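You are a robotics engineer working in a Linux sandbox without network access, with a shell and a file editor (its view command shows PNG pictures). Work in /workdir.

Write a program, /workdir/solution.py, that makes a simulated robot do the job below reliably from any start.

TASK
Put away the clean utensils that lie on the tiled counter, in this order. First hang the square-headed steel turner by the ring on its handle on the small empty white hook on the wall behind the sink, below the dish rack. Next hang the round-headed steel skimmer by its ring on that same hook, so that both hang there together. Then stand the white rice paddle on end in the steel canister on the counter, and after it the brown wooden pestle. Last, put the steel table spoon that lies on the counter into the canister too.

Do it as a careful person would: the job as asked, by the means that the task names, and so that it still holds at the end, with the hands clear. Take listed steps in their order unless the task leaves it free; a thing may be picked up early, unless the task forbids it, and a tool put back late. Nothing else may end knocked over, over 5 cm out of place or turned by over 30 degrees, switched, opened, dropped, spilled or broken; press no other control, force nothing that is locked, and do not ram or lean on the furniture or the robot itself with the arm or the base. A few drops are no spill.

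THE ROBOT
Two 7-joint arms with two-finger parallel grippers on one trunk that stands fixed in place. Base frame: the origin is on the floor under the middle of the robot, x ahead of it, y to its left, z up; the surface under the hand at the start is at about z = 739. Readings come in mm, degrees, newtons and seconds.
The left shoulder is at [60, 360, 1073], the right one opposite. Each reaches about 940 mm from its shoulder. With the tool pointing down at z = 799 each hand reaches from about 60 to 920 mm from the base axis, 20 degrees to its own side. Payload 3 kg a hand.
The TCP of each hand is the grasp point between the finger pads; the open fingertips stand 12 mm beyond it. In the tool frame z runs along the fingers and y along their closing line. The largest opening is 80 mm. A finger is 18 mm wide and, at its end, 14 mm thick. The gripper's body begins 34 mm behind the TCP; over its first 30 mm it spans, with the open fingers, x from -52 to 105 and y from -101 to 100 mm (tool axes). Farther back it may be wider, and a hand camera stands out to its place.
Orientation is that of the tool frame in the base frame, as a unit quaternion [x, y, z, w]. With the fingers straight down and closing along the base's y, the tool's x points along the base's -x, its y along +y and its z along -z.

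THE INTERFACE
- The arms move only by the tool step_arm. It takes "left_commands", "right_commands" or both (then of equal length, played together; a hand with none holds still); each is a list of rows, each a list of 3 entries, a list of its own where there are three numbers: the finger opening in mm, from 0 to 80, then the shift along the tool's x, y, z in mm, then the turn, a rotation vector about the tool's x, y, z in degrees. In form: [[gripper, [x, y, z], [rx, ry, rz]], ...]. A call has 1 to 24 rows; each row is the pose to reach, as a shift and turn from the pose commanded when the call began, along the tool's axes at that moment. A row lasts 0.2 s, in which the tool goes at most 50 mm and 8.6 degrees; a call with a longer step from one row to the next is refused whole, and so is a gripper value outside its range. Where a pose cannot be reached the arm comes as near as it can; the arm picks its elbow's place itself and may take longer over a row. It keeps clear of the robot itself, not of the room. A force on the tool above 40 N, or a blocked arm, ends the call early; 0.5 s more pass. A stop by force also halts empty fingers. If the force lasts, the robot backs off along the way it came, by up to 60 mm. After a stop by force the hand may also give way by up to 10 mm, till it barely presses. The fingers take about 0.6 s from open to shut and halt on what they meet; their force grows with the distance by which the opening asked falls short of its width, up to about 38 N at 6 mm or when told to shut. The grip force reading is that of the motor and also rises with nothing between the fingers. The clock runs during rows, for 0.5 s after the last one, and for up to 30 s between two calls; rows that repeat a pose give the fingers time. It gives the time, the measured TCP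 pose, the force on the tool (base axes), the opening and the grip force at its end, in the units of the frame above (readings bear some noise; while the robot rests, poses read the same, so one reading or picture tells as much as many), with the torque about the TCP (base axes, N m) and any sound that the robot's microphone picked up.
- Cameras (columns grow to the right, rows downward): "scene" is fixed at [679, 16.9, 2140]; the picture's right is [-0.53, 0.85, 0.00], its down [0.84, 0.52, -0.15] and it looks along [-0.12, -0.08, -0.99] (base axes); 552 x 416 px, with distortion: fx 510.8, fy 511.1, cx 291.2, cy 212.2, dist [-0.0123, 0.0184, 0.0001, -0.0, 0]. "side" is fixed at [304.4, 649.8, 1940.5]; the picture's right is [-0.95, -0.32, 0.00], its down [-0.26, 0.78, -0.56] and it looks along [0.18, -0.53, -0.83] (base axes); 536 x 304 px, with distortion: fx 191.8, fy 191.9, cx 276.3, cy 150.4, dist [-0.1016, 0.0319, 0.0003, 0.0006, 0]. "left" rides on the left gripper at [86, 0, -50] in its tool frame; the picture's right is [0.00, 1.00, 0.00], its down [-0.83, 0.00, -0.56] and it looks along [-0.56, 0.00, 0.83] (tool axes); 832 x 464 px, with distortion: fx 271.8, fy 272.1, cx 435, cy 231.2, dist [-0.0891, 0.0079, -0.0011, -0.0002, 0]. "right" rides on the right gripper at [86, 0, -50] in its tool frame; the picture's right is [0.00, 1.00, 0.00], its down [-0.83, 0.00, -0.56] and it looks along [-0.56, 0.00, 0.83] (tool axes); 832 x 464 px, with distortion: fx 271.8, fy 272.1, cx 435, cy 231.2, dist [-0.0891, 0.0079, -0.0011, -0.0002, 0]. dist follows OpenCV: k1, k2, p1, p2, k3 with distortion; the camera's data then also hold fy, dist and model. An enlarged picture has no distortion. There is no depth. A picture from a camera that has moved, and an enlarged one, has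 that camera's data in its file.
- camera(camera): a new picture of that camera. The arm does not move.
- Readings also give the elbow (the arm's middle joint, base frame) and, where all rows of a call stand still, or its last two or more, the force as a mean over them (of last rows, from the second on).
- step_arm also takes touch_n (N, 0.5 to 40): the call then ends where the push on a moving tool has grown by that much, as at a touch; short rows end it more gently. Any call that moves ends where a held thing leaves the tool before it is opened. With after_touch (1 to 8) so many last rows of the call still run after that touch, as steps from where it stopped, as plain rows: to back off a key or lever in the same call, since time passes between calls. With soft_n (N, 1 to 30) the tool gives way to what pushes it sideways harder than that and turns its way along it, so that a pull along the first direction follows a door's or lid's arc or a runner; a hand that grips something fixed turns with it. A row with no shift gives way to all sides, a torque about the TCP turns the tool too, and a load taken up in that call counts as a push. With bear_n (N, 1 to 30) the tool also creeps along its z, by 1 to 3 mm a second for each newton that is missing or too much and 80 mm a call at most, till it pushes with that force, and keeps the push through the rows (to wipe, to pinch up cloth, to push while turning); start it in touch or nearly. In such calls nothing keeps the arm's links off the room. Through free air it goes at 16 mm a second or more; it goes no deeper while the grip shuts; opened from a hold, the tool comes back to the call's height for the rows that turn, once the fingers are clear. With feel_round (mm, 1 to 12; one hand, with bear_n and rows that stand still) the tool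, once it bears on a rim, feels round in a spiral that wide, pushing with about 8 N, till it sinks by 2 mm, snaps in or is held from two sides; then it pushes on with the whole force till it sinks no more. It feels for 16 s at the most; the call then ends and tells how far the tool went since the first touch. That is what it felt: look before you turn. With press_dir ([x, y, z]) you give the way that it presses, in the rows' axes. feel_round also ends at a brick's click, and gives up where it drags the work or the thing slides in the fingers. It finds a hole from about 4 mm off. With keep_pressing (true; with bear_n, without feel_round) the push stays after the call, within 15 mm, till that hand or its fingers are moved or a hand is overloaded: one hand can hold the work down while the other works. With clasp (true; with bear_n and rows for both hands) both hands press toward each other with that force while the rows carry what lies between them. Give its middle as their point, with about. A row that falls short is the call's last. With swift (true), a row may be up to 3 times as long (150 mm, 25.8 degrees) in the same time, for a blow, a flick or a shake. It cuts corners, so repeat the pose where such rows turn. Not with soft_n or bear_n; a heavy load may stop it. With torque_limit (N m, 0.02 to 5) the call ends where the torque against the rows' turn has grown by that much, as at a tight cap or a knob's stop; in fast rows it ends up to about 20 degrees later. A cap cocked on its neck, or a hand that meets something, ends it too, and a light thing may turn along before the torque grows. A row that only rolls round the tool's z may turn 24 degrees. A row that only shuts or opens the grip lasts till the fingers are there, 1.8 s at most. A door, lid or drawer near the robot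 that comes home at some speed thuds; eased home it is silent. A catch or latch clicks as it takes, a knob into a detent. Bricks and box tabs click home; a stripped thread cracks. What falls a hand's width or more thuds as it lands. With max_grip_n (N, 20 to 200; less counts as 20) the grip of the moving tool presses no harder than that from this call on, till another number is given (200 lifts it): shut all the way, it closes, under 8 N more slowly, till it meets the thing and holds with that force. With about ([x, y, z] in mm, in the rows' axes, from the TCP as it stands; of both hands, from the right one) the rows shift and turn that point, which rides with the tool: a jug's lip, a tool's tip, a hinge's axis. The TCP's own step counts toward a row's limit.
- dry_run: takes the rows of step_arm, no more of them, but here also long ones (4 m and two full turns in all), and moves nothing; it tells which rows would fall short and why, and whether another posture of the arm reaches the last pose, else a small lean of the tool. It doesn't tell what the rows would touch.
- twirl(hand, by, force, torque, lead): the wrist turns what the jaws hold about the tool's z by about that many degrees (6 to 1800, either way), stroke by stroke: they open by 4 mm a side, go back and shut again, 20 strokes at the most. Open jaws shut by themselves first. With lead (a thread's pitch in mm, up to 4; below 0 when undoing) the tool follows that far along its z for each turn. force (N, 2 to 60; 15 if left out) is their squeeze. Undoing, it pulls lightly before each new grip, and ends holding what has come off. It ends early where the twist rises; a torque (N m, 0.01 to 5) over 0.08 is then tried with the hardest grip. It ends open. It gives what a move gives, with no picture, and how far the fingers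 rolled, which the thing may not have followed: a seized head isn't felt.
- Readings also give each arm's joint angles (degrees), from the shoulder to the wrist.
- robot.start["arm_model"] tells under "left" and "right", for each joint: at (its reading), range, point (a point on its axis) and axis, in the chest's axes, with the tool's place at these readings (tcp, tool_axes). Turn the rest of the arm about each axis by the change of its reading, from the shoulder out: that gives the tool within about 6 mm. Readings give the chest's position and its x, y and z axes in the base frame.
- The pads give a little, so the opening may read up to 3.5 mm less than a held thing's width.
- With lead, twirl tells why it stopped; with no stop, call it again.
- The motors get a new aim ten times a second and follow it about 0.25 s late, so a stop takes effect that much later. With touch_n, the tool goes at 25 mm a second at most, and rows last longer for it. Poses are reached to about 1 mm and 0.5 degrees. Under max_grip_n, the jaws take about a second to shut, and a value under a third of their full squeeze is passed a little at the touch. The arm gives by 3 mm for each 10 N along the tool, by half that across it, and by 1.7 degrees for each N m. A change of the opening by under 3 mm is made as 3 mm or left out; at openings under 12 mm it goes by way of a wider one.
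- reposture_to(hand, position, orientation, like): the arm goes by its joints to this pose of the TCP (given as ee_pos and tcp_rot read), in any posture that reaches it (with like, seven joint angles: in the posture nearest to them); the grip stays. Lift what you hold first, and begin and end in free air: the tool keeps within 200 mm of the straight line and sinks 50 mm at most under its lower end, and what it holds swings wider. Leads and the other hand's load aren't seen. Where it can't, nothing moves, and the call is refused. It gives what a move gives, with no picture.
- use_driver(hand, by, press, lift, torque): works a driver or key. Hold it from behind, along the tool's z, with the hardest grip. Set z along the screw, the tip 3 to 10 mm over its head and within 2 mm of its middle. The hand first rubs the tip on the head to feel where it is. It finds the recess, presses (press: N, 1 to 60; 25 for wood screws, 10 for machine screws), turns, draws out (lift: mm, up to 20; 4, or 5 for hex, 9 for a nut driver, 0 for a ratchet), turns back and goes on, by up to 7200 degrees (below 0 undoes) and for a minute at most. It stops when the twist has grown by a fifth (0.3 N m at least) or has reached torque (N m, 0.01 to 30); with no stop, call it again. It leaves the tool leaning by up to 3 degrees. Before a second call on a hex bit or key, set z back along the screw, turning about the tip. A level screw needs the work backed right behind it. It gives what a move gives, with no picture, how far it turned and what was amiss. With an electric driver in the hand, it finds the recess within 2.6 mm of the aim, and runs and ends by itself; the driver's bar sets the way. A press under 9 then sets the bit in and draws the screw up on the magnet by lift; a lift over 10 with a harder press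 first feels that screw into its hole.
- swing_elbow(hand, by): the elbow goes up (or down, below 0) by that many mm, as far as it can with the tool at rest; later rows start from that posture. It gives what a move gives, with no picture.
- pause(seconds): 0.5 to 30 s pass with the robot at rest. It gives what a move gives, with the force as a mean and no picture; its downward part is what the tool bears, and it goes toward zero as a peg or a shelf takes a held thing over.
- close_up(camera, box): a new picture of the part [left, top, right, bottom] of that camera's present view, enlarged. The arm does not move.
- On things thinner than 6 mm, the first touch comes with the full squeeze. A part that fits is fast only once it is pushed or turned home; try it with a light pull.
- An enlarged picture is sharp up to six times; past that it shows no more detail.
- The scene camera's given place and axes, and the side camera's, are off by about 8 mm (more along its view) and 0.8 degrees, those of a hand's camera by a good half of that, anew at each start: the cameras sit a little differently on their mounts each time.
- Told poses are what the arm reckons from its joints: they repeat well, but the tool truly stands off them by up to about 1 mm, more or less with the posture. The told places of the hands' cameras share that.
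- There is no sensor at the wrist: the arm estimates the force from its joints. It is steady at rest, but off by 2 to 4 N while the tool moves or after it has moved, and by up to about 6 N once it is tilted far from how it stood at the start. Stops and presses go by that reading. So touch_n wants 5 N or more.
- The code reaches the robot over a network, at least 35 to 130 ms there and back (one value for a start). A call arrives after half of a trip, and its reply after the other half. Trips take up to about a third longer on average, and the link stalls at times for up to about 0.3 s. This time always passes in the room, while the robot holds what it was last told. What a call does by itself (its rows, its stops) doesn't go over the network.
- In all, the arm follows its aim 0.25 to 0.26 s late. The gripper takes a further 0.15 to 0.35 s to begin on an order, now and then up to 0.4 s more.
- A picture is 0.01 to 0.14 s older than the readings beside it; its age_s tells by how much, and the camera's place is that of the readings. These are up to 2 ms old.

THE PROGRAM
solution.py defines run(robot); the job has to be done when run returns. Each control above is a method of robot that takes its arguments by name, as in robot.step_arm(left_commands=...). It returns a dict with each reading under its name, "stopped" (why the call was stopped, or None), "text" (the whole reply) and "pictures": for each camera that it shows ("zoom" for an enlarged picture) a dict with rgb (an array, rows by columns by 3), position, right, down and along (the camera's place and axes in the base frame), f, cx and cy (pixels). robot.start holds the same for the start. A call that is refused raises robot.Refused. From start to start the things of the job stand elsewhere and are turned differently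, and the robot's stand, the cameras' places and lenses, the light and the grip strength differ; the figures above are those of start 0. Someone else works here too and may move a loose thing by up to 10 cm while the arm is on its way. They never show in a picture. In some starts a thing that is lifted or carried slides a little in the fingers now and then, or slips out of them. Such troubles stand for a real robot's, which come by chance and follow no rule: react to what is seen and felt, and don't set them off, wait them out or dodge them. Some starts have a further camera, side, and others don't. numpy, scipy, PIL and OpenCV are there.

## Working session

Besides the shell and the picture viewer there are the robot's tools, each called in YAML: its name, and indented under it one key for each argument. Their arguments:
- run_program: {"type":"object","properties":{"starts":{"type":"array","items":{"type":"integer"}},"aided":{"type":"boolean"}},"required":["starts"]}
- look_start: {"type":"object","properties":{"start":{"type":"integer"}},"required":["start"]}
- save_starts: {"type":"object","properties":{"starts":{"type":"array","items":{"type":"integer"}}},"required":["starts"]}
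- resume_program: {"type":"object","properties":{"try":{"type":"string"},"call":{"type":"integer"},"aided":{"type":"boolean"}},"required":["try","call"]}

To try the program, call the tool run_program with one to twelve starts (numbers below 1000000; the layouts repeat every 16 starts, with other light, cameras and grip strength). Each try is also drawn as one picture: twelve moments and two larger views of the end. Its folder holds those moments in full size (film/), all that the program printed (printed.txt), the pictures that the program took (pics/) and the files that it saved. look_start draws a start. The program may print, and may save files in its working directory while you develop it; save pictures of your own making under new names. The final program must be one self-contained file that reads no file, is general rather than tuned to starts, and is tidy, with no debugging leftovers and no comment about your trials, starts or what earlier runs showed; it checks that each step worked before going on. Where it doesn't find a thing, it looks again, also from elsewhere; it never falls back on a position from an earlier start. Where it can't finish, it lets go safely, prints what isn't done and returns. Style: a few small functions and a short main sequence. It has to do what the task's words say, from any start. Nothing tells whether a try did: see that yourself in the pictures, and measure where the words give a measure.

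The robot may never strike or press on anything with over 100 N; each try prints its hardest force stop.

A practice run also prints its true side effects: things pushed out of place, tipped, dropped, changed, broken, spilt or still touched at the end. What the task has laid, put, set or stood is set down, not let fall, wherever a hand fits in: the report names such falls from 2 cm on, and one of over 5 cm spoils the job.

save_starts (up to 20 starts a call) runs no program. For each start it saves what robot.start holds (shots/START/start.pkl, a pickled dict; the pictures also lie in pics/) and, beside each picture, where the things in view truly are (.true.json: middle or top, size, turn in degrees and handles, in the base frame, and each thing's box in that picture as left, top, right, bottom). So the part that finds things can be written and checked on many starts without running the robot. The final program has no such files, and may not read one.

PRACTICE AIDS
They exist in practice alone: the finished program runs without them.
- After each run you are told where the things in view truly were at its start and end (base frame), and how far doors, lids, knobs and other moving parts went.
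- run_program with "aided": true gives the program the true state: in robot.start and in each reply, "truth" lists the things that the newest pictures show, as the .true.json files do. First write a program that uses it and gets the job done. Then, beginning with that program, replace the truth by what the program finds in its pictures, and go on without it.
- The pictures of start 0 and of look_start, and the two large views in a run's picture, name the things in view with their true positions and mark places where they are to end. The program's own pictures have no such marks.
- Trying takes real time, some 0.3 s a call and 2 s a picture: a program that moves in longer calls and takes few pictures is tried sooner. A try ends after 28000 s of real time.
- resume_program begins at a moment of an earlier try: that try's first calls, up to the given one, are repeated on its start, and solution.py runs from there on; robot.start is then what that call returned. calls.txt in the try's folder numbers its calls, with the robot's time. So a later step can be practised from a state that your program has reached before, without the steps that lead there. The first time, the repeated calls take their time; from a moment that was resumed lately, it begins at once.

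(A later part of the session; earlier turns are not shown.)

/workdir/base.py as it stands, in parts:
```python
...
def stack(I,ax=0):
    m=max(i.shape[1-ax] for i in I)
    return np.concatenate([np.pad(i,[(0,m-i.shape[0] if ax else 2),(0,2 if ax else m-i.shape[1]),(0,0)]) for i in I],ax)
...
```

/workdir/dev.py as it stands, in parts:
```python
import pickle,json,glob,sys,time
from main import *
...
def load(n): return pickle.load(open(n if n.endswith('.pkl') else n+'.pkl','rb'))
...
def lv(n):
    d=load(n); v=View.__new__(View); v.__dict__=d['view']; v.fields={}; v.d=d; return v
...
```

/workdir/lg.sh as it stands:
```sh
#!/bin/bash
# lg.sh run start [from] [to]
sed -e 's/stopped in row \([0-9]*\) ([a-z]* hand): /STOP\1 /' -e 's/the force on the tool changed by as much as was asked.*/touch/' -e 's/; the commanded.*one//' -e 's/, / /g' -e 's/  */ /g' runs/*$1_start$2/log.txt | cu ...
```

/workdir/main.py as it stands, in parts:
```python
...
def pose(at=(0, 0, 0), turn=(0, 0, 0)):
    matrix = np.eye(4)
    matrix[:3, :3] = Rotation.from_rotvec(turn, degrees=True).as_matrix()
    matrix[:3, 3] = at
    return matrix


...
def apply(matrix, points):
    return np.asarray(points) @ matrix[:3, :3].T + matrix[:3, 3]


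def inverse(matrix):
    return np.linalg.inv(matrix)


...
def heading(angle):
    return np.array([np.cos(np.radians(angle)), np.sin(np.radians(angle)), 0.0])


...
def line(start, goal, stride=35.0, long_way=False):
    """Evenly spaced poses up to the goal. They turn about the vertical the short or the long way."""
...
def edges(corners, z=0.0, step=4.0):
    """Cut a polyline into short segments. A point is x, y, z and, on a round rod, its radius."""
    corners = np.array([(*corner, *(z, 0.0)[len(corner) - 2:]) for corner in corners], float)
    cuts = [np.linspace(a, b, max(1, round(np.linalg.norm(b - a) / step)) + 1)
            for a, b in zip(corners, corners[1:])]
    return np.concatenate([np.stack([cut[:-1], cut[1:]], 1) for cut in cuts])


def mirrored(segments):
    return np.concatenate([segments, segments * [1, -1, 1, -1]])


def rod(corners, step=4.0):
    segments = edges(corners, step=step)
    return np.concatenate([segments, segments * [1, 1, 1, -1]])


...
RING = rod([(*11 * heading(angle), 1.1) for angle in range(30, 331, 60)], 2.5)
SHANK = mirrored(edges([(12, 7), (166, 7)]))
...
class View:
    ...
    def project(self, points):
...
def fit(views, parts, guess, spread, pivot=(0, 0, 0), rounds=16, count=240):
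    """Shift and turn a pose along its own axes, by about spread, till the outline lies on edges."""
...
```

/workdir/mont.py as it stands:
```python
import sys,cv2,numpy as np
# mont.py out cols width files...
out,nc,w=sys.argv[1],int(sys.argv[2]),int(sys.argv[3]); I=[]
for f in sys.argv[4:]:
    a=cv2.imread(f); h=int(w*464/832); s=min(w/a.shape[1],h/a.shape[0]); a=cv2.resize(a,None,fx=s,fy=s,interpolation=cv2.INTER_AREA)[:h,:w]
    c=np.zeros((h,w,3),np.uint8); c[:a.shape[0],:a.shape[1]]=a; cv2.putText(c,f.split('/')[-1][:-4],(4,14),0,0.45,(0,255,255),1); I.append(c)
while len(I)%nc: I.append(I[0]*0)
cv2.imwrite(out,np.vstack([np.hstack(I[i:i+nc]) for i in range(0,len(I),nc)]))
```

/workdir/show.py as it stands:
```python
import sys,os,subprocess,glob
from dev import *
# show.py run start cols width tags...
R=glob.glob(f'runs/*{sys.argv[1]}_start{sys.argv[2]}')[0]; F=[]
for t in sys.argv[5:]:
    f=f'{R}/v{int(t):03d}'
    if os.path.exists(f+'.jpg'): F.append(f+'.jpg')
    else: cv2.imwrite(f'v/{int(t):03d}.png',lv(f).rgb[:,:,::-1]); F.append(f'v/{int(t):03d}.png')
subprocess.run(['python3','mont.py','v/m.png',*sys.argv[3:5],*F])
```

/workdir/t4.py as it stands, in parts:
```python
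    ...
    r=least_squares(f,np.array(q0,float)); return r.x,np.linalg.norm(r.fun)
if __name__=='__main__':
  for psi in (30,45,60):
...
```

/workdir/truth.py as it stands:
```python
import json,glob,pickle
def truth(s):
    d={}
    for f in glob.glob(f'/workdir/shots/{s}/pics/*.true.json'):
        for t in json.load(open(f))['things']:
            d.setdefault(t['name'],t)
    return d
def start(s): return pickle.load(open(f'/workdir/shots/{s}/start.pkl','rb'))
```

```bash
cd /workdir && ./lg.sh 013 26 268 285 | cut -c1-170; ./lg.sh 013 26 | grep "dry\|no room" | tail -n +9 | head -12;  ./lg.sh 013 28 | grep -n -B3 "TROUBLE" | head -36 | cut -c1-200
```

```text
 553.8 #291 r hang>thread>feel (828.2 -459.8 1104.1 | y-170.4) p106 [-70 64 77 99 138 34 -22] F [-1.4 -1.3 0.0] gap 12.9 
 559.2 #292 r hang>thread>feel (850.4 -457.9 1097.0 | y-170.1) p120 [-65 72 74 94 125 48 -18] F [-4.7 -2.4 -0.4] gap 12.9 
 562.5 #293 r hang>thread>feel (851.9 -456.8 1085.3 | y-170.3) p120 [-64 73 73 94 124 49 -18] F [0.0 1.1 -0.1] gap 12.9 
 567.9 #294 r hang>trip (841.1 -458.7 1100.6 | y-170.2) p114 [-67 69 76 97 130 42 -20] F [0.6 -1.8 -9.9] gap 12.9 
 573.3 #295 r hang>trip (818.3 -461.0 1116.1 | y-170.4) p100 [-71 58 77 99 144 28 -23] F [-0.1 -0.6 -1.6] gap 12.9 
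 576.5 #296 r hang>trip (793.8 -461.9 1129.6 | y-170.0) p98 [-76 56 80 104 146 26 -23] F [-1.9 -0.6 2.4] gap 0.0 STOP14 the held thing left the tool heard: thud thud
 578.7 #297 r hang>trip (559.5 -456.2 1110.3 | y-170.4) p110 [-121 65 96 152 135 43 -28] F [-0.7 -1.7 0.2] gap 0.0 
 581.5 #298 r hang>thread>move (784.4 -462.5 1128.8 | y-170.3) p98 [-78 55 81 106 147 27 -23] F [-0.6 -2.9 0.6] gap 0.0 
 583.4 #299 r check_hold>let_go>grip (784.8 -461.3 1129.6 | y-170.3) p98 [-78 55 81 106 148 27 -23] F [0.4 -2.5 1.1] gap 40.1 
 583.4 !! TROUBLE the skimmer is not in the hand
 585.6 #300 r hang>trip (560.2 -455.3 1110.6 | y-170.3) p110 [-121 65 96 152 135 43 -27] F [-0.5 -0.1 1.4] gap 40.1 
 591.0 #301 r hang>trip (556.4 -298.3 1092.7 | y-110.3) p72 [-110 42 107 143 50 39 67] F [-0.8 -2.6 1.3] gap 40.1 
 596.5 #302 r hang>trip (551.9 -39.5 1063.8 | y-12.8) p8 [-30 26 71 104 -19 73 59] F [0.1 -0.3 1.8] gap 40.1 
 597.7 #303 r hang>trip (550.4 -5.9 1060.1 | y-0.1) p0 [-26 26 70 105 -26 68 53] F [0.7 1.8 0.2] gap 40.1 
 599.0 #304 r fetch>go_home (550.2 -6.0 1060.2 | y-0.1) p0 [-26 26 71 106 -26 67 53] F [1.4 1.4 -0.1] gap 79.9 
 600.5 #305 r fetch>go_home (551.1 -7.0 1059.9 | y0.1) p0 [-32 52 90 103 -52 82 68] F [0.2 0.5 2.5] gap 79.9 
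 601.7 #306 l fetch>survey>move (460.4 444.0 1058.7 | y-0.1) p-0 [-4 -24 -8 145 -4 58 -9] F [0.9 -2.6 0.4] gap 79.9 
 601.7 like fetch>survey>spot paddle v308 (453.1 280.0 747.0 | 0.0 0.0 93.3) [0.98 0.91] 0.93 TRUE [ 1. -3.4 -3. ] tilt 0/-0 age 0
 486.2 dry ok
 486.2 dry ok
 516.4 dry ok
 710.3 dry ok
 732.1 !! TROUBLE there is no room for the rice paddle
 732.1 !! TROUBLE there is no room for the rice paddle
 732.1 !! TROUBLE there is no room for the rice paddle
 732.1 !! TROUBLE there is no room for the rice paddle
 732.1 !! TROUBLE there is no room for the rice paddle
 732.1 !! TROUBLE there is no room for the rice paddle
 732.1 !! TROUBLE there is no room for the rice paddle
 732.1 !! TROUBLE there is no room for the rice paddle
128- 247.8 #147 l fetch>take>move (459.8 265.8 760.1 | y-90.4) p0 [15 21 -1 151 1 8 -78] F [0.0 -2.0 3.9] gap 37.7 
129- 249.0 #148 l fetch>take>grip (459.2 265.8 760.1 | y-90.4) p0 [15 21 -1 151 1 8 -78] F [0.4 0.1 0.2] gap 0.0 
130- 250.2 #149 l check_hold>let_go>grip (459.2 265.8 760.1 | y-90.4) p0 [15 21 -1 151 1 8 -78] F [0.8 -0.1 0.2] gap 38.1 
131: 250.2 !! TROUBLE the rice paddle is not in the hand
--
174- 301.5 like stand>find>spot canister v198 (633.0 212.9 864.0 | 0.0 0.0 0.0) [0.6 0.7] 0.63 TRUE [-3. 2.1 0.5] tilt 0/-0 age 0
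175- 303.4 #199 l stand>find>trip (500.6 442.8 1059.8 | y-0.0) p0 [-4 -16 -6 138 -2 58 -9] F [-1.1 0.1 0.0] gap 10.7 
176- 303.4 like stand>measure_hold paddle v201 (512.4 442.7 1060.4 | 61.2 -0.1 -168.7) [0.81 0.12] 0.29 TRUE [-0.8 0.9 -1.3] tilt 41/40 age 0
177: 303.4 !! TROUBLE the rice paddle does not show in the hand
--
239- 375.0 like stand>find>spot canister v270 (537.9 -38.3 864.0 | 0.0 0.0 0.0) [0.37 0.28] 0.31 TRUE [ 92.1 253.3 0.5] tilt 0/-0 age 0
240- 375.0 like stand>find>spot canister v271 (643.8 508.6 864.0 | 0.0 0.0 0.0) [ 0.52 -0.09] 0.06 TRUE [ -13.8 -293.6 0.5] tilt 0/-0 age 0
241- 377.7 #272 l stand>find>trip (500.9 443.4 1060.3 | y-0.0) p-0 [-5 -16 -6 138 -2 58 -9] F [0.5 -0.7 -0.1] gap 11.1 
242: 377.7 !! TROUBLE the canister was not found
--
304- 448.8 like stand>find>spot canister v341 (563.8 -34.0 864.0 | 0.0 0.0 0.0) [0.47 0.19] 0.26 TRUE [ 66.2 249. 0.5] tilt 0/-0 age 0
305- 448.8 like stand>find>spot canister v342 (642.5 506.3 864.0 | 0.0 0.0 0.0) [0.5 0.1] 0.20 TRUE [ -12.5 -291.3 0.5] tilt 0/-0 age 0
306- 451.6 #343 l stand>find>trip (501.2 444.0 1059.7 | y-0.1) p-0 [-5 -16 -6 138 -2 58 -10] F [-0.5 0.0 -0.2] gap 11.1 
307: 451.6 !! TROUBLE the canister was not found
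--
425- 603.8 like stand>find>spot canister v474 (538.7 -39.4 864.0 | 0.0 0.0 0.0) [0.32 0.38] 0.34 TRUE [ 91.3 254.4 0.5] tilt 0/-0 age 0
426- 603.8 like stand>find>spot canister v475 (642.7 506.7 864.0 | 0.0 0.0 0.0) [0.43 0.05] 0.14 TRUE [ -12.7 -291.7 0.5] tilt 0/-0 age 0
427- 606.5 #476 l stand>find>trip (501.2 444.5 1059.9 | y-0.1) p0 [-4 -16 -6 138 -2 58 -9] F [0.1 -1.7 -1.8] gap 45.1 
428: 606.5 !! TROUBLE the canister was not found
--
545- 762.4 like stand>find>spot canister v606 (538.0 -38.8 864.0 | 0.0 0.0 0.0) [0.33 0.32] 0.32 TRUE [ 92. 253.8 0.5] tilt 0/-0 age 0
546- 762.4 like stand>find>spot canister v607 (600.4 463.1 864.0 | 0.0 0.0 0.0) [0.36 0.6 ] 0.42 TRUE [ 29.6 -248.1 0.5] tilt 0/-0 age 0
547- 765.2 #608 l stand>find>trip (500.7 444.8 1060.6 | y-0.0) p0 [-7 -16 -4 138 -1 58 -10] F [0.1 -2.1 -0.8] gap 10.7 
548: 765.2 !! TROUBLE the canister was not found
--
608- 836.3 like stand>find>spot canister v675 (544.3 -33.1 864.0 | 0.0 0.0 0.0) [0.31 0.32] 0.31 TRUE [ 85.7 248.1 0.5] tilt 0/-0 age 0
609- 836.3 like stand>find>spot canister v676 (642.9 506.2 864.0 | 0.0 0.0 0.0) [0.47 0.09] 0.18 TRUE [ -12.9 -291.2 0.5] tilt 0/-0 age 0
610- 839.9 #677 l stand>find>trip (502.2 443.1 1060.0 | y-0.0) p0 [-6 -16 -5 138 -2 58 -10] F [0.0 -1.1 -1.0] gap 10.7 
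611: 839.9 !! TROUBLE the canister was not found
--
672- 913.7 like stand>find>spot canister v745 (564.9 -35.9 864.0 | 0.0 0.0 0.0) [0.41 0.29] 0.32 TRUE [ 65.1 250.9 0.5] tilt 0/-0 age 0
```

```bash
cd /workdir && python3 show.py 013 26 3 555 57 67 77 130 215 289
```

```text
(no output)
```

View /workdir/v/m.png

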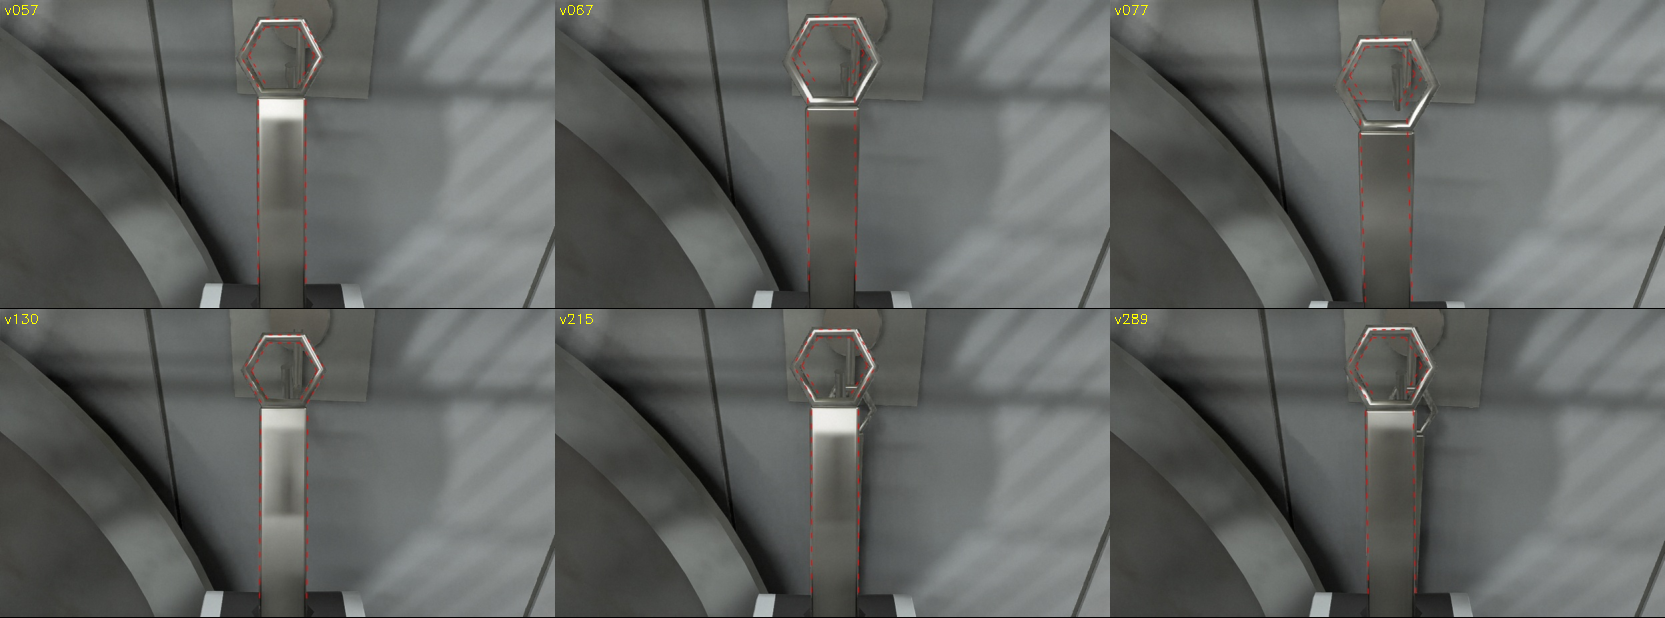

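```bash
cd /workdir && cat > t9.py <<'E'
from dev import *
F=[]
for f in sorted(glob.glob('runs/01[1-9]_start*/v*.pkl')+glob.glob('runs/0[2-9]*_start*/v*.pkl')):
    if not os.path.exists(f[:-3]+'jpg'): continue
    d=load(f)
    if 'measure_hold' in d['who'] and d['thing'] in('turner','skimmer') and d['truth']: F.append(f)
def errors(v,at):
    t=v.d['truth']['steel '+v.d['thing']]; L=237 if v.d['thing']=='turner' else 240
    return 90-np.degrees(np.arcsin(-at[2,0]))-t['tilt'], apply(inverse(at),t['centre'])-((L-10.8)/2,0,0)
def ring(r,R=11): return rod([(*R*heading(a),r) for a in range(30,331,60)],2.5)
def shank(w,z): return mirrored(edges([(14,w),(60,w)],z,2))
if __name__=='__main__':
  for name,parts in (('now',[RING,SHANK[SHANK[:,0,0]<65]]),('r1.3',[ring(1.3),shank(7,0)]),('z2',[ring(1.3),shank(7,2)]),('z1',[ring(1.1),shank(7,1)]),('shank',[shank(7,2)])):
    out=[]
    for f in F:
        v=lv(f); held=v.d['held']; g=v.d['at']@held
        at=fit([v],parts,g,[4,.7,0,0,7,.7],inverse(held)[:3,3],24,400)
        e=errors(v,at); out.append('%5.1f/%4.1f'%(e[0],e[1][0]))
    print(name.ljust(6),*out)
  print(F)
E
sed -i 's/^import pickle,json,glob,sys,time/import pickle,json,glob,sys,time,os/' dev.py; python3 t9.py
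```

```text
now      5.9/ 1.7   6.6/ 2.9   5.0/-0.6   1.7/-2.5   4.7/-3.2   5.9/ 1.2   4.2/-0.4   0.5/-2.5   3.5/-1.5   1.5/-2.8   5.3/ 1.2   4.0/ 0.0
r1.3     2.0/-1.5   6.5/ 2.7   7.5/ 0.6   1.6/-2.6   4.5/-2.7   7.0/ 1.6   7.8/ 1.4   1.7/-2.0   5.8/-0.5   3.1/-2.3   6.8/ 2.0   3.3/-0.8
z2       1.1/-2.2   6.5/ 2.8   7.7/ 0.7   2.6/-2.2   4.7/-2.7   2.0/-1.5   7.7/ 1.3   6.4/-0.1   4.8/-1.1   9.9/ 0.5   2.6/-0.5   7.1/ 2.2
z1       6.0/ 1.7   6.9/ 3.1   1.2/-2.4   1.5/-2.6   3.3/-3.5   4.7/ 0.5   5.1/ 0.1   1.2/-2.3   3.8/-1.4   1.6/-2.8   6.9/ 2.2   4.1/ 0.1
shank   10.5/ 3.2  10.1/ 3.2  14.6/ 1.9   2.3/ 0.8   4.8/-0.6  16.3/ 2.2   0.7/-3.0  -7.6/-1.4   5.1/-1.1   1.1/ 0.0  11.3/ 3.5  10.9/ 3.4
['runs/011_start28/v045.pkl', 'runs/011_start28/v079.pkl', 'runs/013_start26/v057.pkl', 'runs/013_start26/v067.pkl', 'runs/013_start26/v077.pkl', 'runs/013_start26/v130.pkl', 'runs/013_start26/v215.pkl', 'runs/013_start26/v225.pkl', 'runs/013_start26/v235.pkl', 'runs/013_start26/v289.pkl', 'runs/013_start28/v059.pkl', 'runs/013_start28/v108.pkl']
```

```bash
cd /workdir && python3 - <<'E'
from t9 import *
ims=[]
for f in [F[0],F[1],F[5],F[7],F[10]]:
    v=lv(f); held=v.d['held']; t=v.d['truth']['steel '+v.d['thing']]; g=v.d['at']@held
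    dp=90-np.degrees(np.arcsin(-g[2,0]))-t['tilt']; piv=inverse(held)[:3,3]
    g=g@pose(piv,(0,-dp,0))@pose(-piv)
    g=fit([v],[RING,shank(7,2)],g,[4,.7,0,0,0,.7],piv,24,400)
    print(errors(v,g),v.focal,apply(inverse(g),v.eye),piv)
    grid=np.stack(np.meshgrid(np.arange(-18,70,.1),np.arange(-17,17,.1),[0.],indexing='ij'),-1)[:,:,0]
    o=cv2.remap(v.rgb,*np.moveaxis(v.project(apply(g,grid)).astype(np.float32),-1,0),cv2.INTER_CUBIC)[:,:,::-1].copy()
    for x in range(-15,70,5): cv2.line(o,(0,x*10+180),(8,x*10+180),(0,255,255))
    for y in range(-15,16,1): cv2.line(o,(y*10+170,0),(y*10+170,12 if y%5==0 else 5),(0,255,255))
    ims.append(o)
cv2.imwrite('v/m.png',np.hstack(ims))
E
```

```text
(np.float64(0.19865906242659293), array([-2.77, -0.31, -0.13])) [451.7 451.7] [38.7   1.58 94.81] [75.38  0.   13.4 ]
(np.float64(1.5595819152161994), array([-0.88, -0.12, -1.03])) [450.6 450.6] [39.52  1.13 95.02] [75.95  0.   13.1 ]
(np.float64(1.9969747293508107), array([-1.29, -1.01, -1.38])) [552.7 552.7] [ 33.46  -1.26 110.29] [74.49  0.   13.  ]
(np.float64(21.537374743159276), array([  9.82,  -2.98, -14.26])) [551. 551.] [ 67.11  -2.07 115.62] [76.92 -0.98 13.3 ]
(np.float64(2.050175294122404), array([-1.56, -1.06, -1.16])) [479. 479.] [39.56  1.37 95.7 ] [74.35  0.   13.1 ]
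```

View /workdir/v/m.png

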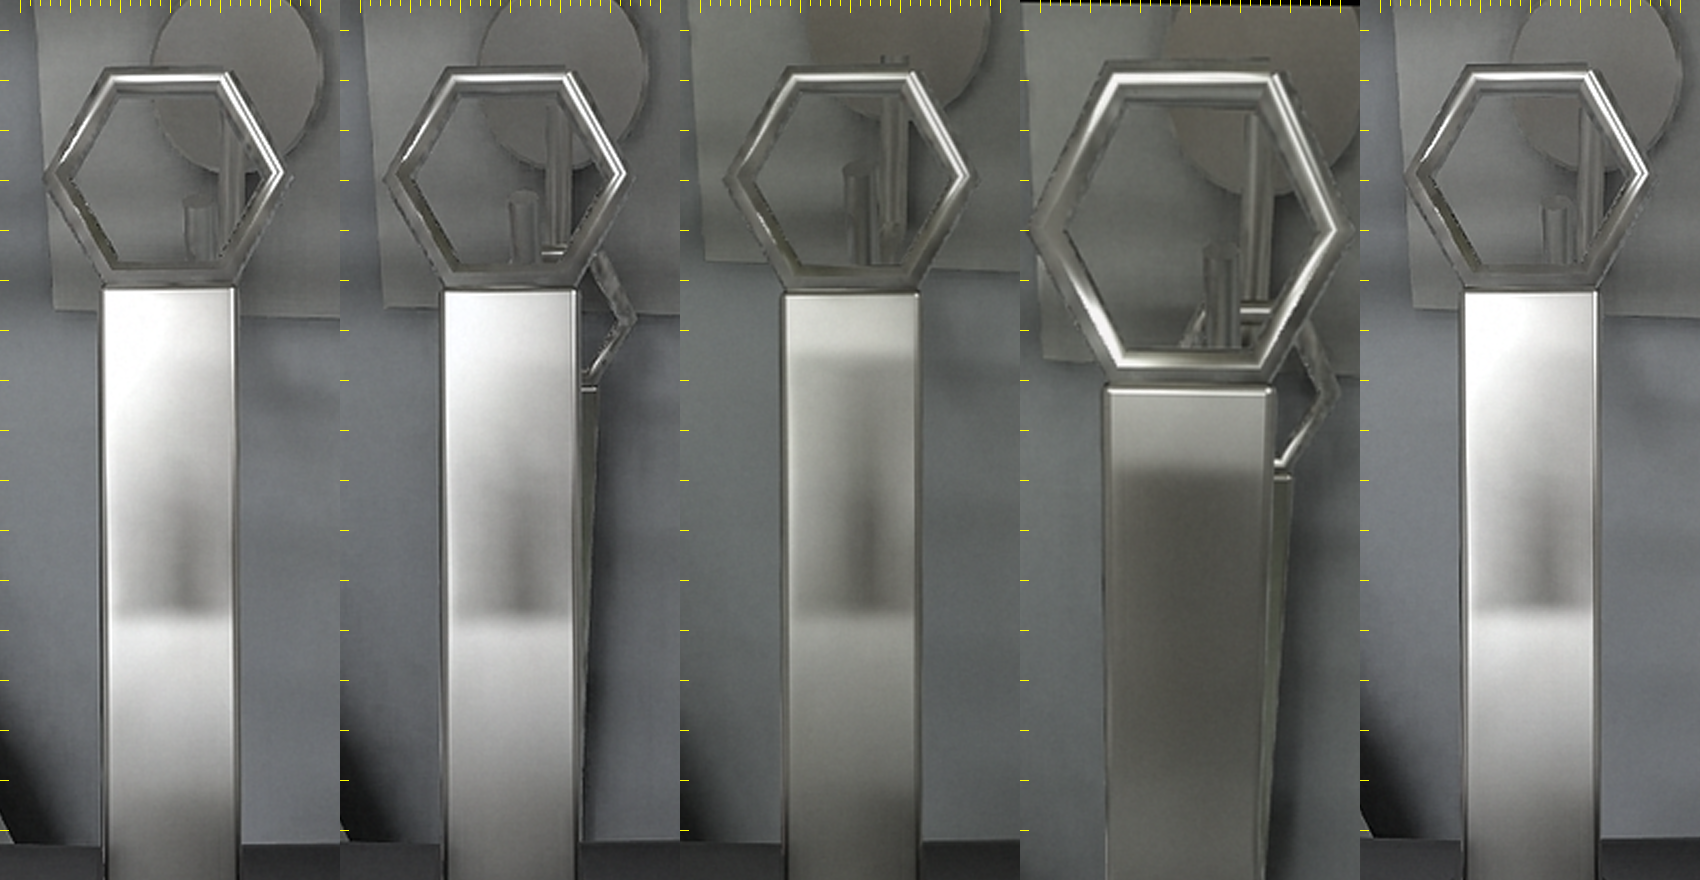

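```bash
cd /workdir && python3 - <<'E'
from t9 import *
ims=[]
for f in [F[0],F[1],F[5],F[7],F[10]]:
    v=lv(f); held=v.d['held']; t=v.d['truth']['steel '+v.d['thing']]; g=v.d['at']@held
    dp=90-np.degrees(np.arcsin(-g[2,0]))-t['tilt']; piv=inverse(held)[:3,3]
    g=g@pose(piv,(0,dp,0))@pose(-piv)
    g=fit([v],[RING,shank(7,2)],g,[4,.7,0,0,0,.7],piv,24,400)
    print(errors(v,g))
    grid=np.stack(np.meshgrid(np.arange(-18,70,.14),np.arange(-17,17,.14),[0.],indexing='ij'),-1)[:,:,0]
    L=np.log(v.rgb.astype(np.float32)+12); w=cv2.GaussianBlur(L[...,0]-L[...,2],(0,0),.8); w=np.clip(128+(w-np.median(w))*900,0,255).astype(np.uint8)
    o=cv2.remap(w,*np.moveaxis(v.project(apply(g,grid)).astype(np.float32),-1,0),cv2.INTER_CUBIC)
    ims.append(o)
cv2.imwrite('v/m.png',np.hstack(ims))
E
```

```text
(np.float64(0.00310513815450264), array([-2.89, -0.33, -0.01]))
(np.float64(0.004706063637314628), array([-1.21, -0.33,  0.01]))
(np.float64(0.01042618914325999), array([-2.29, -0.73, -0.11]))
(np.float64(0.0059799343702309216), array([-2.37, -0.81, -0.42]))
(np.float64(0.0040915379227328685), array([-2.06, -1.02,  0.15]))
```

View /workdir/v/m.png

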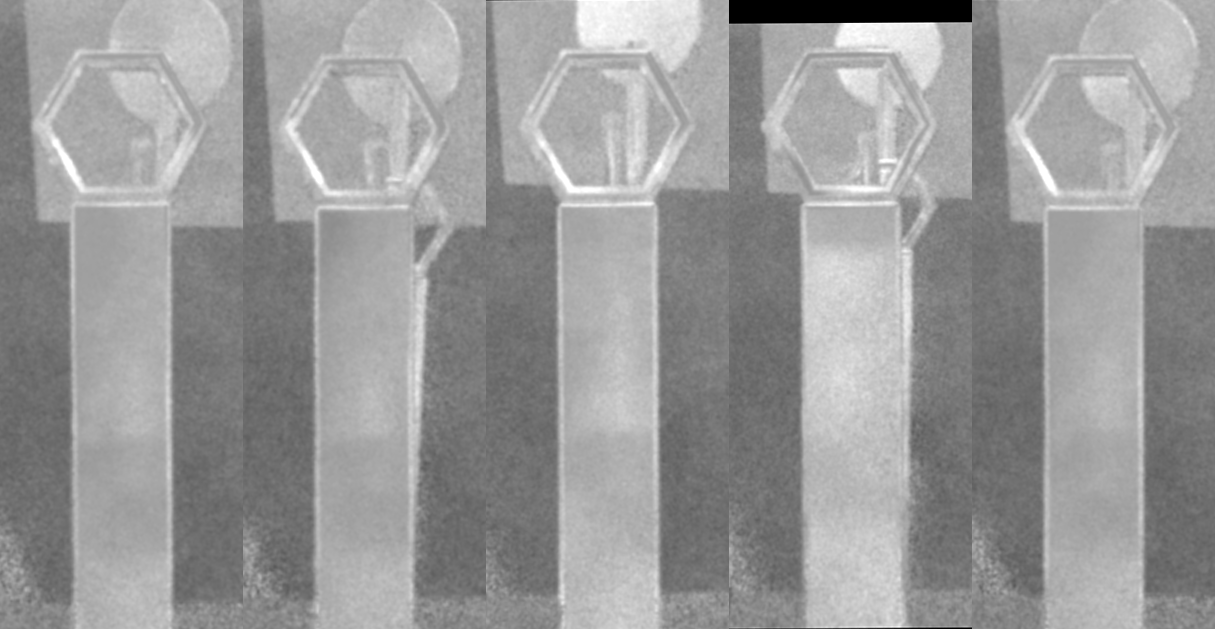

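```bash
cd /workdir && ./lg.sh 013 28 119 128 | cut -c1-170; ./lg.sh 013 26 | tail -34 | head -19 | cut -c1-170;  ./lg.sh 013 28 | grep "spot canister" | head -14 | cut -c1-150; python3 show.py 013 28 3 555 197 198 201 245 246 421
```

```text
 235.5 like fetch>find>spot paddle v138 (461.4 353.5 747.0 | -0.0 -0.0 -90.1) [0.98 0.85] 0.88 TRUE [-1.5 -1.2 -3. ] tilt 0/-0 age 0
 236.6 #139 l fetch>find>trip (501.4 443.7 1059.6 | y-0.0) p-0 [-3 -16 -7 138 -2 58 -9] F [0.0 -1.3 0.0] gap 79.9 
 236.6 dry ok
 240.4 #141 l fetch>take>move (461.7 263.7 818.9 | y-90.0) p0 [16 10 -2 153 0 17 -77] F [0.1 -0.9 0.1] gap 79.9 
 240.4 like fetch>take paddle v142 (459.8 355.6 747.0 | -0.0 -0.0 -90.3) [0.97 0.85] 0.88 TRUE [ 0.6 0.8 -3. ] tilt 0/-0 age 0
 242.0 #143 l fetch>take>move (459.3 265.9 799.4 | y-90.4) p-0 [14 14 -1 153 2 13 -78] F [0.3 -1.4 -0.4] gap 37.7 
 244.2 #144 l fetch>take>feel (459.6 265.7 761.7 | y-90.4) p-0 [14 21 0 152 2 7 -79] F [-0.2 0.2 0.2] gap 37.7 
 245.7 #145 l fetch>take>feel (459.7 265.8 760.1 | y-90.4) p-0 [14 21 0 151 2 7 -78] F [0.4 -1.2 1.7] gap 37.7 STOP4 touch
 247.0 #146 l fetch>take>feel (459.7 266.0 760.1 | y-90.4) p0 [15 21 -1 151 1 8 -78] F [0.4 -1.1 1.5] gap 37.7 STOP4 touch
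 247.8 #147 l fetch>take>move (459.8 265.8 760.1 | y-90.4) p0 [15 21 -1 151 1 8 -78] F [0.0 -2.0 3.9] gap 37.7 
 705.1 like fetch>survey>spot skimmer v466 (433.0 -2.2 741.0 | 0.0 0.0 0.2) [0.18 0.46 0.02] 0.12 TRUE [ 64. -360.5 -119. ] tilt 104/-0 age 0
 705.1 like fetch>survey>spot skimmer v467 (638.1 -486.2 741.0 | 0.0 0.0 86.7) [0.35 0.31 0.26] 0.29 TRUE [ 7.9 32.3 -119. ] tilt 104/-0 age 0
 705.1 like fetch>survey>spot skimmer v468 (633.4 -518.4 741.0 | 0.0 0.0 74.1) [0.31 0.16 0.34] 0.21 TRUE [ 30.2 62.3 -119. ] tilt 104/-0 age 0
 705.1 like fetch>survey>spot skimmer v469 (566.8 -237.2 741.0 | 0.0 0.0 -56.1) [0.35 0.2 0.26] 0.24 TRUE [ 14.7 -31.3 -119. ] tilt 104/-0 age 0
 708.2 #470 r fetch>survey>trip (399.4 -299.6 1099.5 | y-0.3) p0 [-98 71 129 145 -48 94 56] F [-0.4 -0.1 0.4] gap 79.9 
 709.0 #471 l fetch>find>move (550.4 444.0 1060.0 | y-0.0) p-0 [-2 -8 -7 129 -1 58 -9] F [-1.6 -0.6 1.3] gap 79.9 
 709.0 like fetch>find>spot paddle v473 (453.0 280.8 747.0 | 0.0 0.0 93.3) [0.98 0.94] 0.95 TRUE [ 0.1 -3.5 -3. ] tilt 0/-0 age 0
 710.3 #474 l fetch>find>trip (550.4 444.0 1060.0 | y-0.0) p-0 [-2 -8 -7 129 -1 58 -9] F [-1.5 -0.6 1.4] gap 79.9 
 710.3 dry ok
 714.2 #476 l fetch>take>move (447.7 370.7 818.7 | y93.4) p0 [-5 7 3 158 -2 15 93] F [0.0 -1.8 1.9] gap 79.9 
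 714.2 like fetch>take paddle v477 (457.1 279.7 747.0 | 0.0 0.0 93.3) [0.96 0.9 ] 0.91 TRUE [ 1.5 0.6 -3. ] tilt 0/-0 age 0
 715.8 #478 l fetch>take>move (452.0 369.7 799.1 | y93.4) p0 [-4 12 2 156 -3 12 94] F [0.0 -1.2 1.9] gap 37.7 
 718.0 #479 l fetch>take>feel (452.0 369.2 762.2 | y93.4) p0 [-3 20 1 155 -3 6 94] F [-1.6 -2.1 1.4] gap 37.7 
 720.6 #480 l fetch>take>feel (452.3 369.6 751.0 | y93.4) p0 [-3 22 1 154 -3 4 94] F [-1.6 -0.8 1.9] gap 37.7 STOP10 touch
 721.9 #481 l fetch>take>feel (452.0 369.7 751.0 | y93.4) p-0 [-2 22 0 154 -3 4 95] F [-1.8 -1.0 1.2] gap 37.7 STOP3 touch
 722.7 #482 l fetch>take>move (452.1 369.7 751.0 | y93.4) p-0 [-2 22 0 154 -3 4 95] F [-1.8 -1.2 1.2] gap 37.7 
 723.9 #483 l fetch>take>grip (452.1 369.7 751.0 | y93.4) p-0 [-2 22 0 154 -3 4 95] F [-1.9 -1.1 1.1] gap 10.9 
 729.3 #484 l fetch>take>trip (469.7 385.9 906.6 | y73.6) p0 [-4 -6 0 154 0 32 70] F [-1.1 -2.1 0.4] gap 10.9 
 732.1 #485 l fetch>take>trip (550.7 443.6 1059.8 | y-0.0) p0 [-1 -8 -8 129 -1 59 -9] F [-0.9 -2.0 -0.7] gap 10.9 
 49.8 like fetch>survey>spot canister v031 (631.2 213.4 864.0 | 0.0 0.0 0.0) [0.39 0.57] 0.44 TRUE [-1.2 1.6 0.5] tilt 0/-0 age 0
 49.8 like fetch>survey>spot canister v032 (591.6 195.4 864.0 | 0.0 0.0 0.0) [0.32 0.19] 0.22 TRUE [38.4 19.6 0.5] tilt 0/-0 age 0
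 49.8 like fetch>survey>spot canister v033 (595.4 100.3 864.0 | 0.0 0.0 0.0) [0.22 0.4 ] 0.27 TRUE [ 34.6 114.7 0.5] tilt 0/-0 age 0
 138.1 like fetch>survey>spot canister v081 (631.2 210.9 864.0 | 0.0 0.0 0.0) [0.48 0.45] 0.46 TRUE [-1.2 4.1 0.5] tilt 0/-0 age 0
 138.1 like fetch>survey>spot canister v082 (483.5 453.1 864.0 | 0.0 0.0 0.0) [0.31 0.25] 0.27 TRUE [ 146.5 -238.1 0.5] tilt 0/-0 age 0
 138.1 like fetch>survey>spot canister v083 (631.0 541.1 864.0 | 0.0 0.0 0.0) [0.25 0.19] 0.20 TRUE [ -1. -326.1 0.5] tilt 0/-0 age 0
 231.8 like fetch>survey>spot canister v132 (631.8 210.6 864.0 | 0.0 0.0 0.0) [0.47 0.44] 0.45 TRUE [-1.8 4.4 0.5] tilt 0/-0 age 0
 231.8 like fetch>survey>spot canister v133 (543.0 276.6 864.0 | 0.0 0.0 0.0) [0.28 0.22] 0.23 TRUE [ 87. -61.6 0.5] tilt 0/-0 age 0
 231.8 like fetch>survey>spot canister v134 (592.8 194.4 864.0 | 0.0 0.0 0.0) [0.3 0.21] 0.24 TRUE [37.2 20.6 0.5] tilt 0/-0 age 0
 260.4 like fetch>survey>spot canister v159 (631.9 210.9 864.0 | 0.0 0.0 0.0) [0.48 0.44] 0.45 TRUE [-1.9 4.1 0.5] tilt 0/-0 age 0
 260.4 like fetch>survey>spot canister v160 (538.1 273.0 864.0 | 0.0 0.0 0.0) [0.27 0.19] 0.21 TRUE [ 91.9 -58. 0.5] tilt 0/-0 age 0
 260.4 like fetch>survey>spot canister v161 (708.8 626.0 864.0 | 0.0 0.0 0.0) [0.33 0.1 ] 0.16 TRUE [ -78.8 -411. 0.5] tilt 0/-0 age 0
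 290.6 like stand>find>spot canister v180 (630.8 214.9 864.0 | 0.0 0.0 0.0) [0.52 0.57] 0.53 TRUE [-0.8 0.1 0.5] tilt 0/-0 age 0
 290.6 like stand>find>spot canister v181 (576.3 363.1 864.0 | 0.0 0.0 0.0) [0.21 0.28] 0.23 TRUE [ 53.7 -148.1 0.5] tilt 0/-0 age 0Traceback (most recent call last):
  File "/workdir/show.py", line 8, in <module>
    else: cv2.imwrite(f'v/{int(t):03d}.png',lv(f).rgb[:,:,::-1]); F.append(f'v/{int(t):03d}.png')
                                            ~~^^^
  File "/workdir/dev.py", line 9, in lv
    d=load(n); v=View.__new__(View); v.__dict__=d['view']; v.fields={}; v.d=d; return v
  File "/workdir/dev.py", line 5, in load
    def load(n): return pickle.load(open(n if n.endswith('.pkl') else n+'.pkl','rb'))
                                    ~~~~^^^^^^^^^^^^^^^^^^^^^^^^^^^^^^^^^^^^^^^^^^^^
FileNotFoundError: [Errno 2] No such file or directory: 'runs/013_start28/v245.pkl'
```

View /workdir/v/m.png

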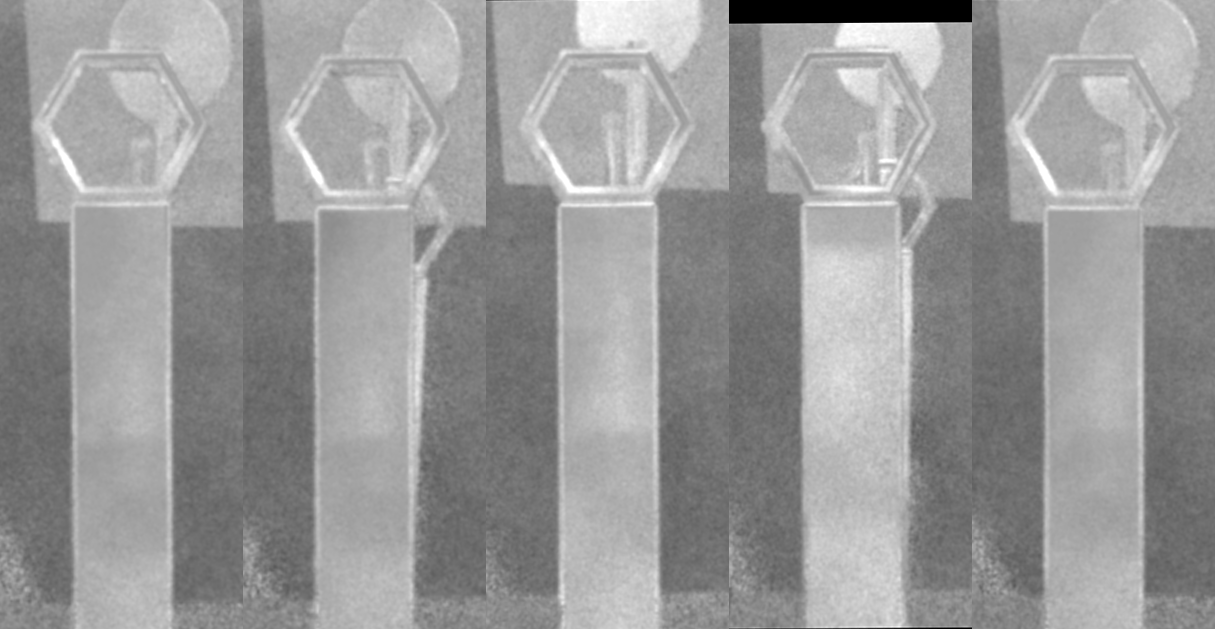

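```bash
cd /workdir && ./lg.sh 013 28 | grep "spot canister" | grep -v "TRUE.*[0-9][0-9]\.[0-9 ].*0.5\]" | awk '{print $2,$3,$5,$13,$14,$15,$17,$18,$19}' | sed -n '5,22p' | paste - -; python3 show.py 013 28 3 555 31 179 180 198 201 449
```

```text
like stand>find>spot v180 [0.52 0.57] 0.53 [-0.8 0.1 0.5]	like stand>find>spot v186 [0.54 0.63] 0.56 [-2. 0.6 0.5]
like stand>find>spot v192 [0.41 0.46] 0.42 [-1.3 3.1 0.5]	like stand>find>spot v198 [0.6 0.7] 0.63 [-3. 2.1 0.5]
like fetch>survey>spot v218 [0.56 0.43] 0.46 [-1.6 4.1 0.5]	like fetch>survey>spot v219 [0.41 0.52] 0.44 [0.5 2.1 0.5]
like stand>find>spot v240 [0.52 0.53] 0.52 [-1.2 0.3 0.5]	like stand>find>spot v241 [0.52 0.49] 0.50 [-1.1 0.3 0.5]
like stand>find>spot v247 [0.65 0.52] 0.55 [-2.2 0.7 0.5]	like stand>find>spot v248 [0.56 0.67] 0.59 [-1.6 0.5 0.5]
like stand>find>spot v254 [0.44 0.45] 0.44 [-1.3 2.8 0.5]	like stand>find>spot v255 [0.57 0.44] 0.48 [-1.4 3. 0.5]
like stand>find>spot v261 [0.53 0.68] 0.57 [-2.7 2.3 0.5]	like stand>find>spot v262 [0.44 0.75] 0.52 [-2.8 2.2 0.5]
like stand>find>spot v263 [0.27 0.22] 0.23 [ 9.680e+01 -5.477e+02	like stand>find>spot v268 [0.49 0.42] 0.44 [-1.1 2.7 0.5]
like stand>find>spot v269 [0.5 0.47] 0.48 [1.5 0. 0.5]	like fetch>survey>spot v289 [0.49 0.43] 0.45 [-1.9 4.3 0.5]Traceback (most recent call last):
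  File "/workdir/show.py", line 8, in <module>
    else: cv2.imwrite(f'v/{int(t):03d}.png',lv(f).rgb[:,:,::-1]); F.append(f'v/{int(t):03d}.png')
                                            ~~^^^
  File "/workdir/dev.py", line 9, in lv
    d=load(n); v=View.__new__(View); v.__dict__=d['view']; v.fields={}; v.d=d; return v
  File "/workdir/dev.py", line 5, in load
    def load(n): return pickle.load(open(n if n.endswith('.pkl') else n+'.pkl','rb'))
                                    ~~~~^^^^^^^^^^^^^^^^^^^^^^^^^^^^^^^^^^^^^^^^^^^^
FileNotFoundError: [Errno 2] No such file or directory: 'runs/013_start28/v449.pkl'
```

```bash
cd /workdir && sed -i 's/^    f=f.{R}.v{int(t):03d}.$/    t=next(k for k in range(int(t),9999) if os.path.exists(f"{R}\/v{k:03d}.pkl")); f=f"{R}\/v{t:03d}"/' show.py; python3 show.py 013 28 3 555 31 179 180 201 449 455
```

```text
(no output)
```

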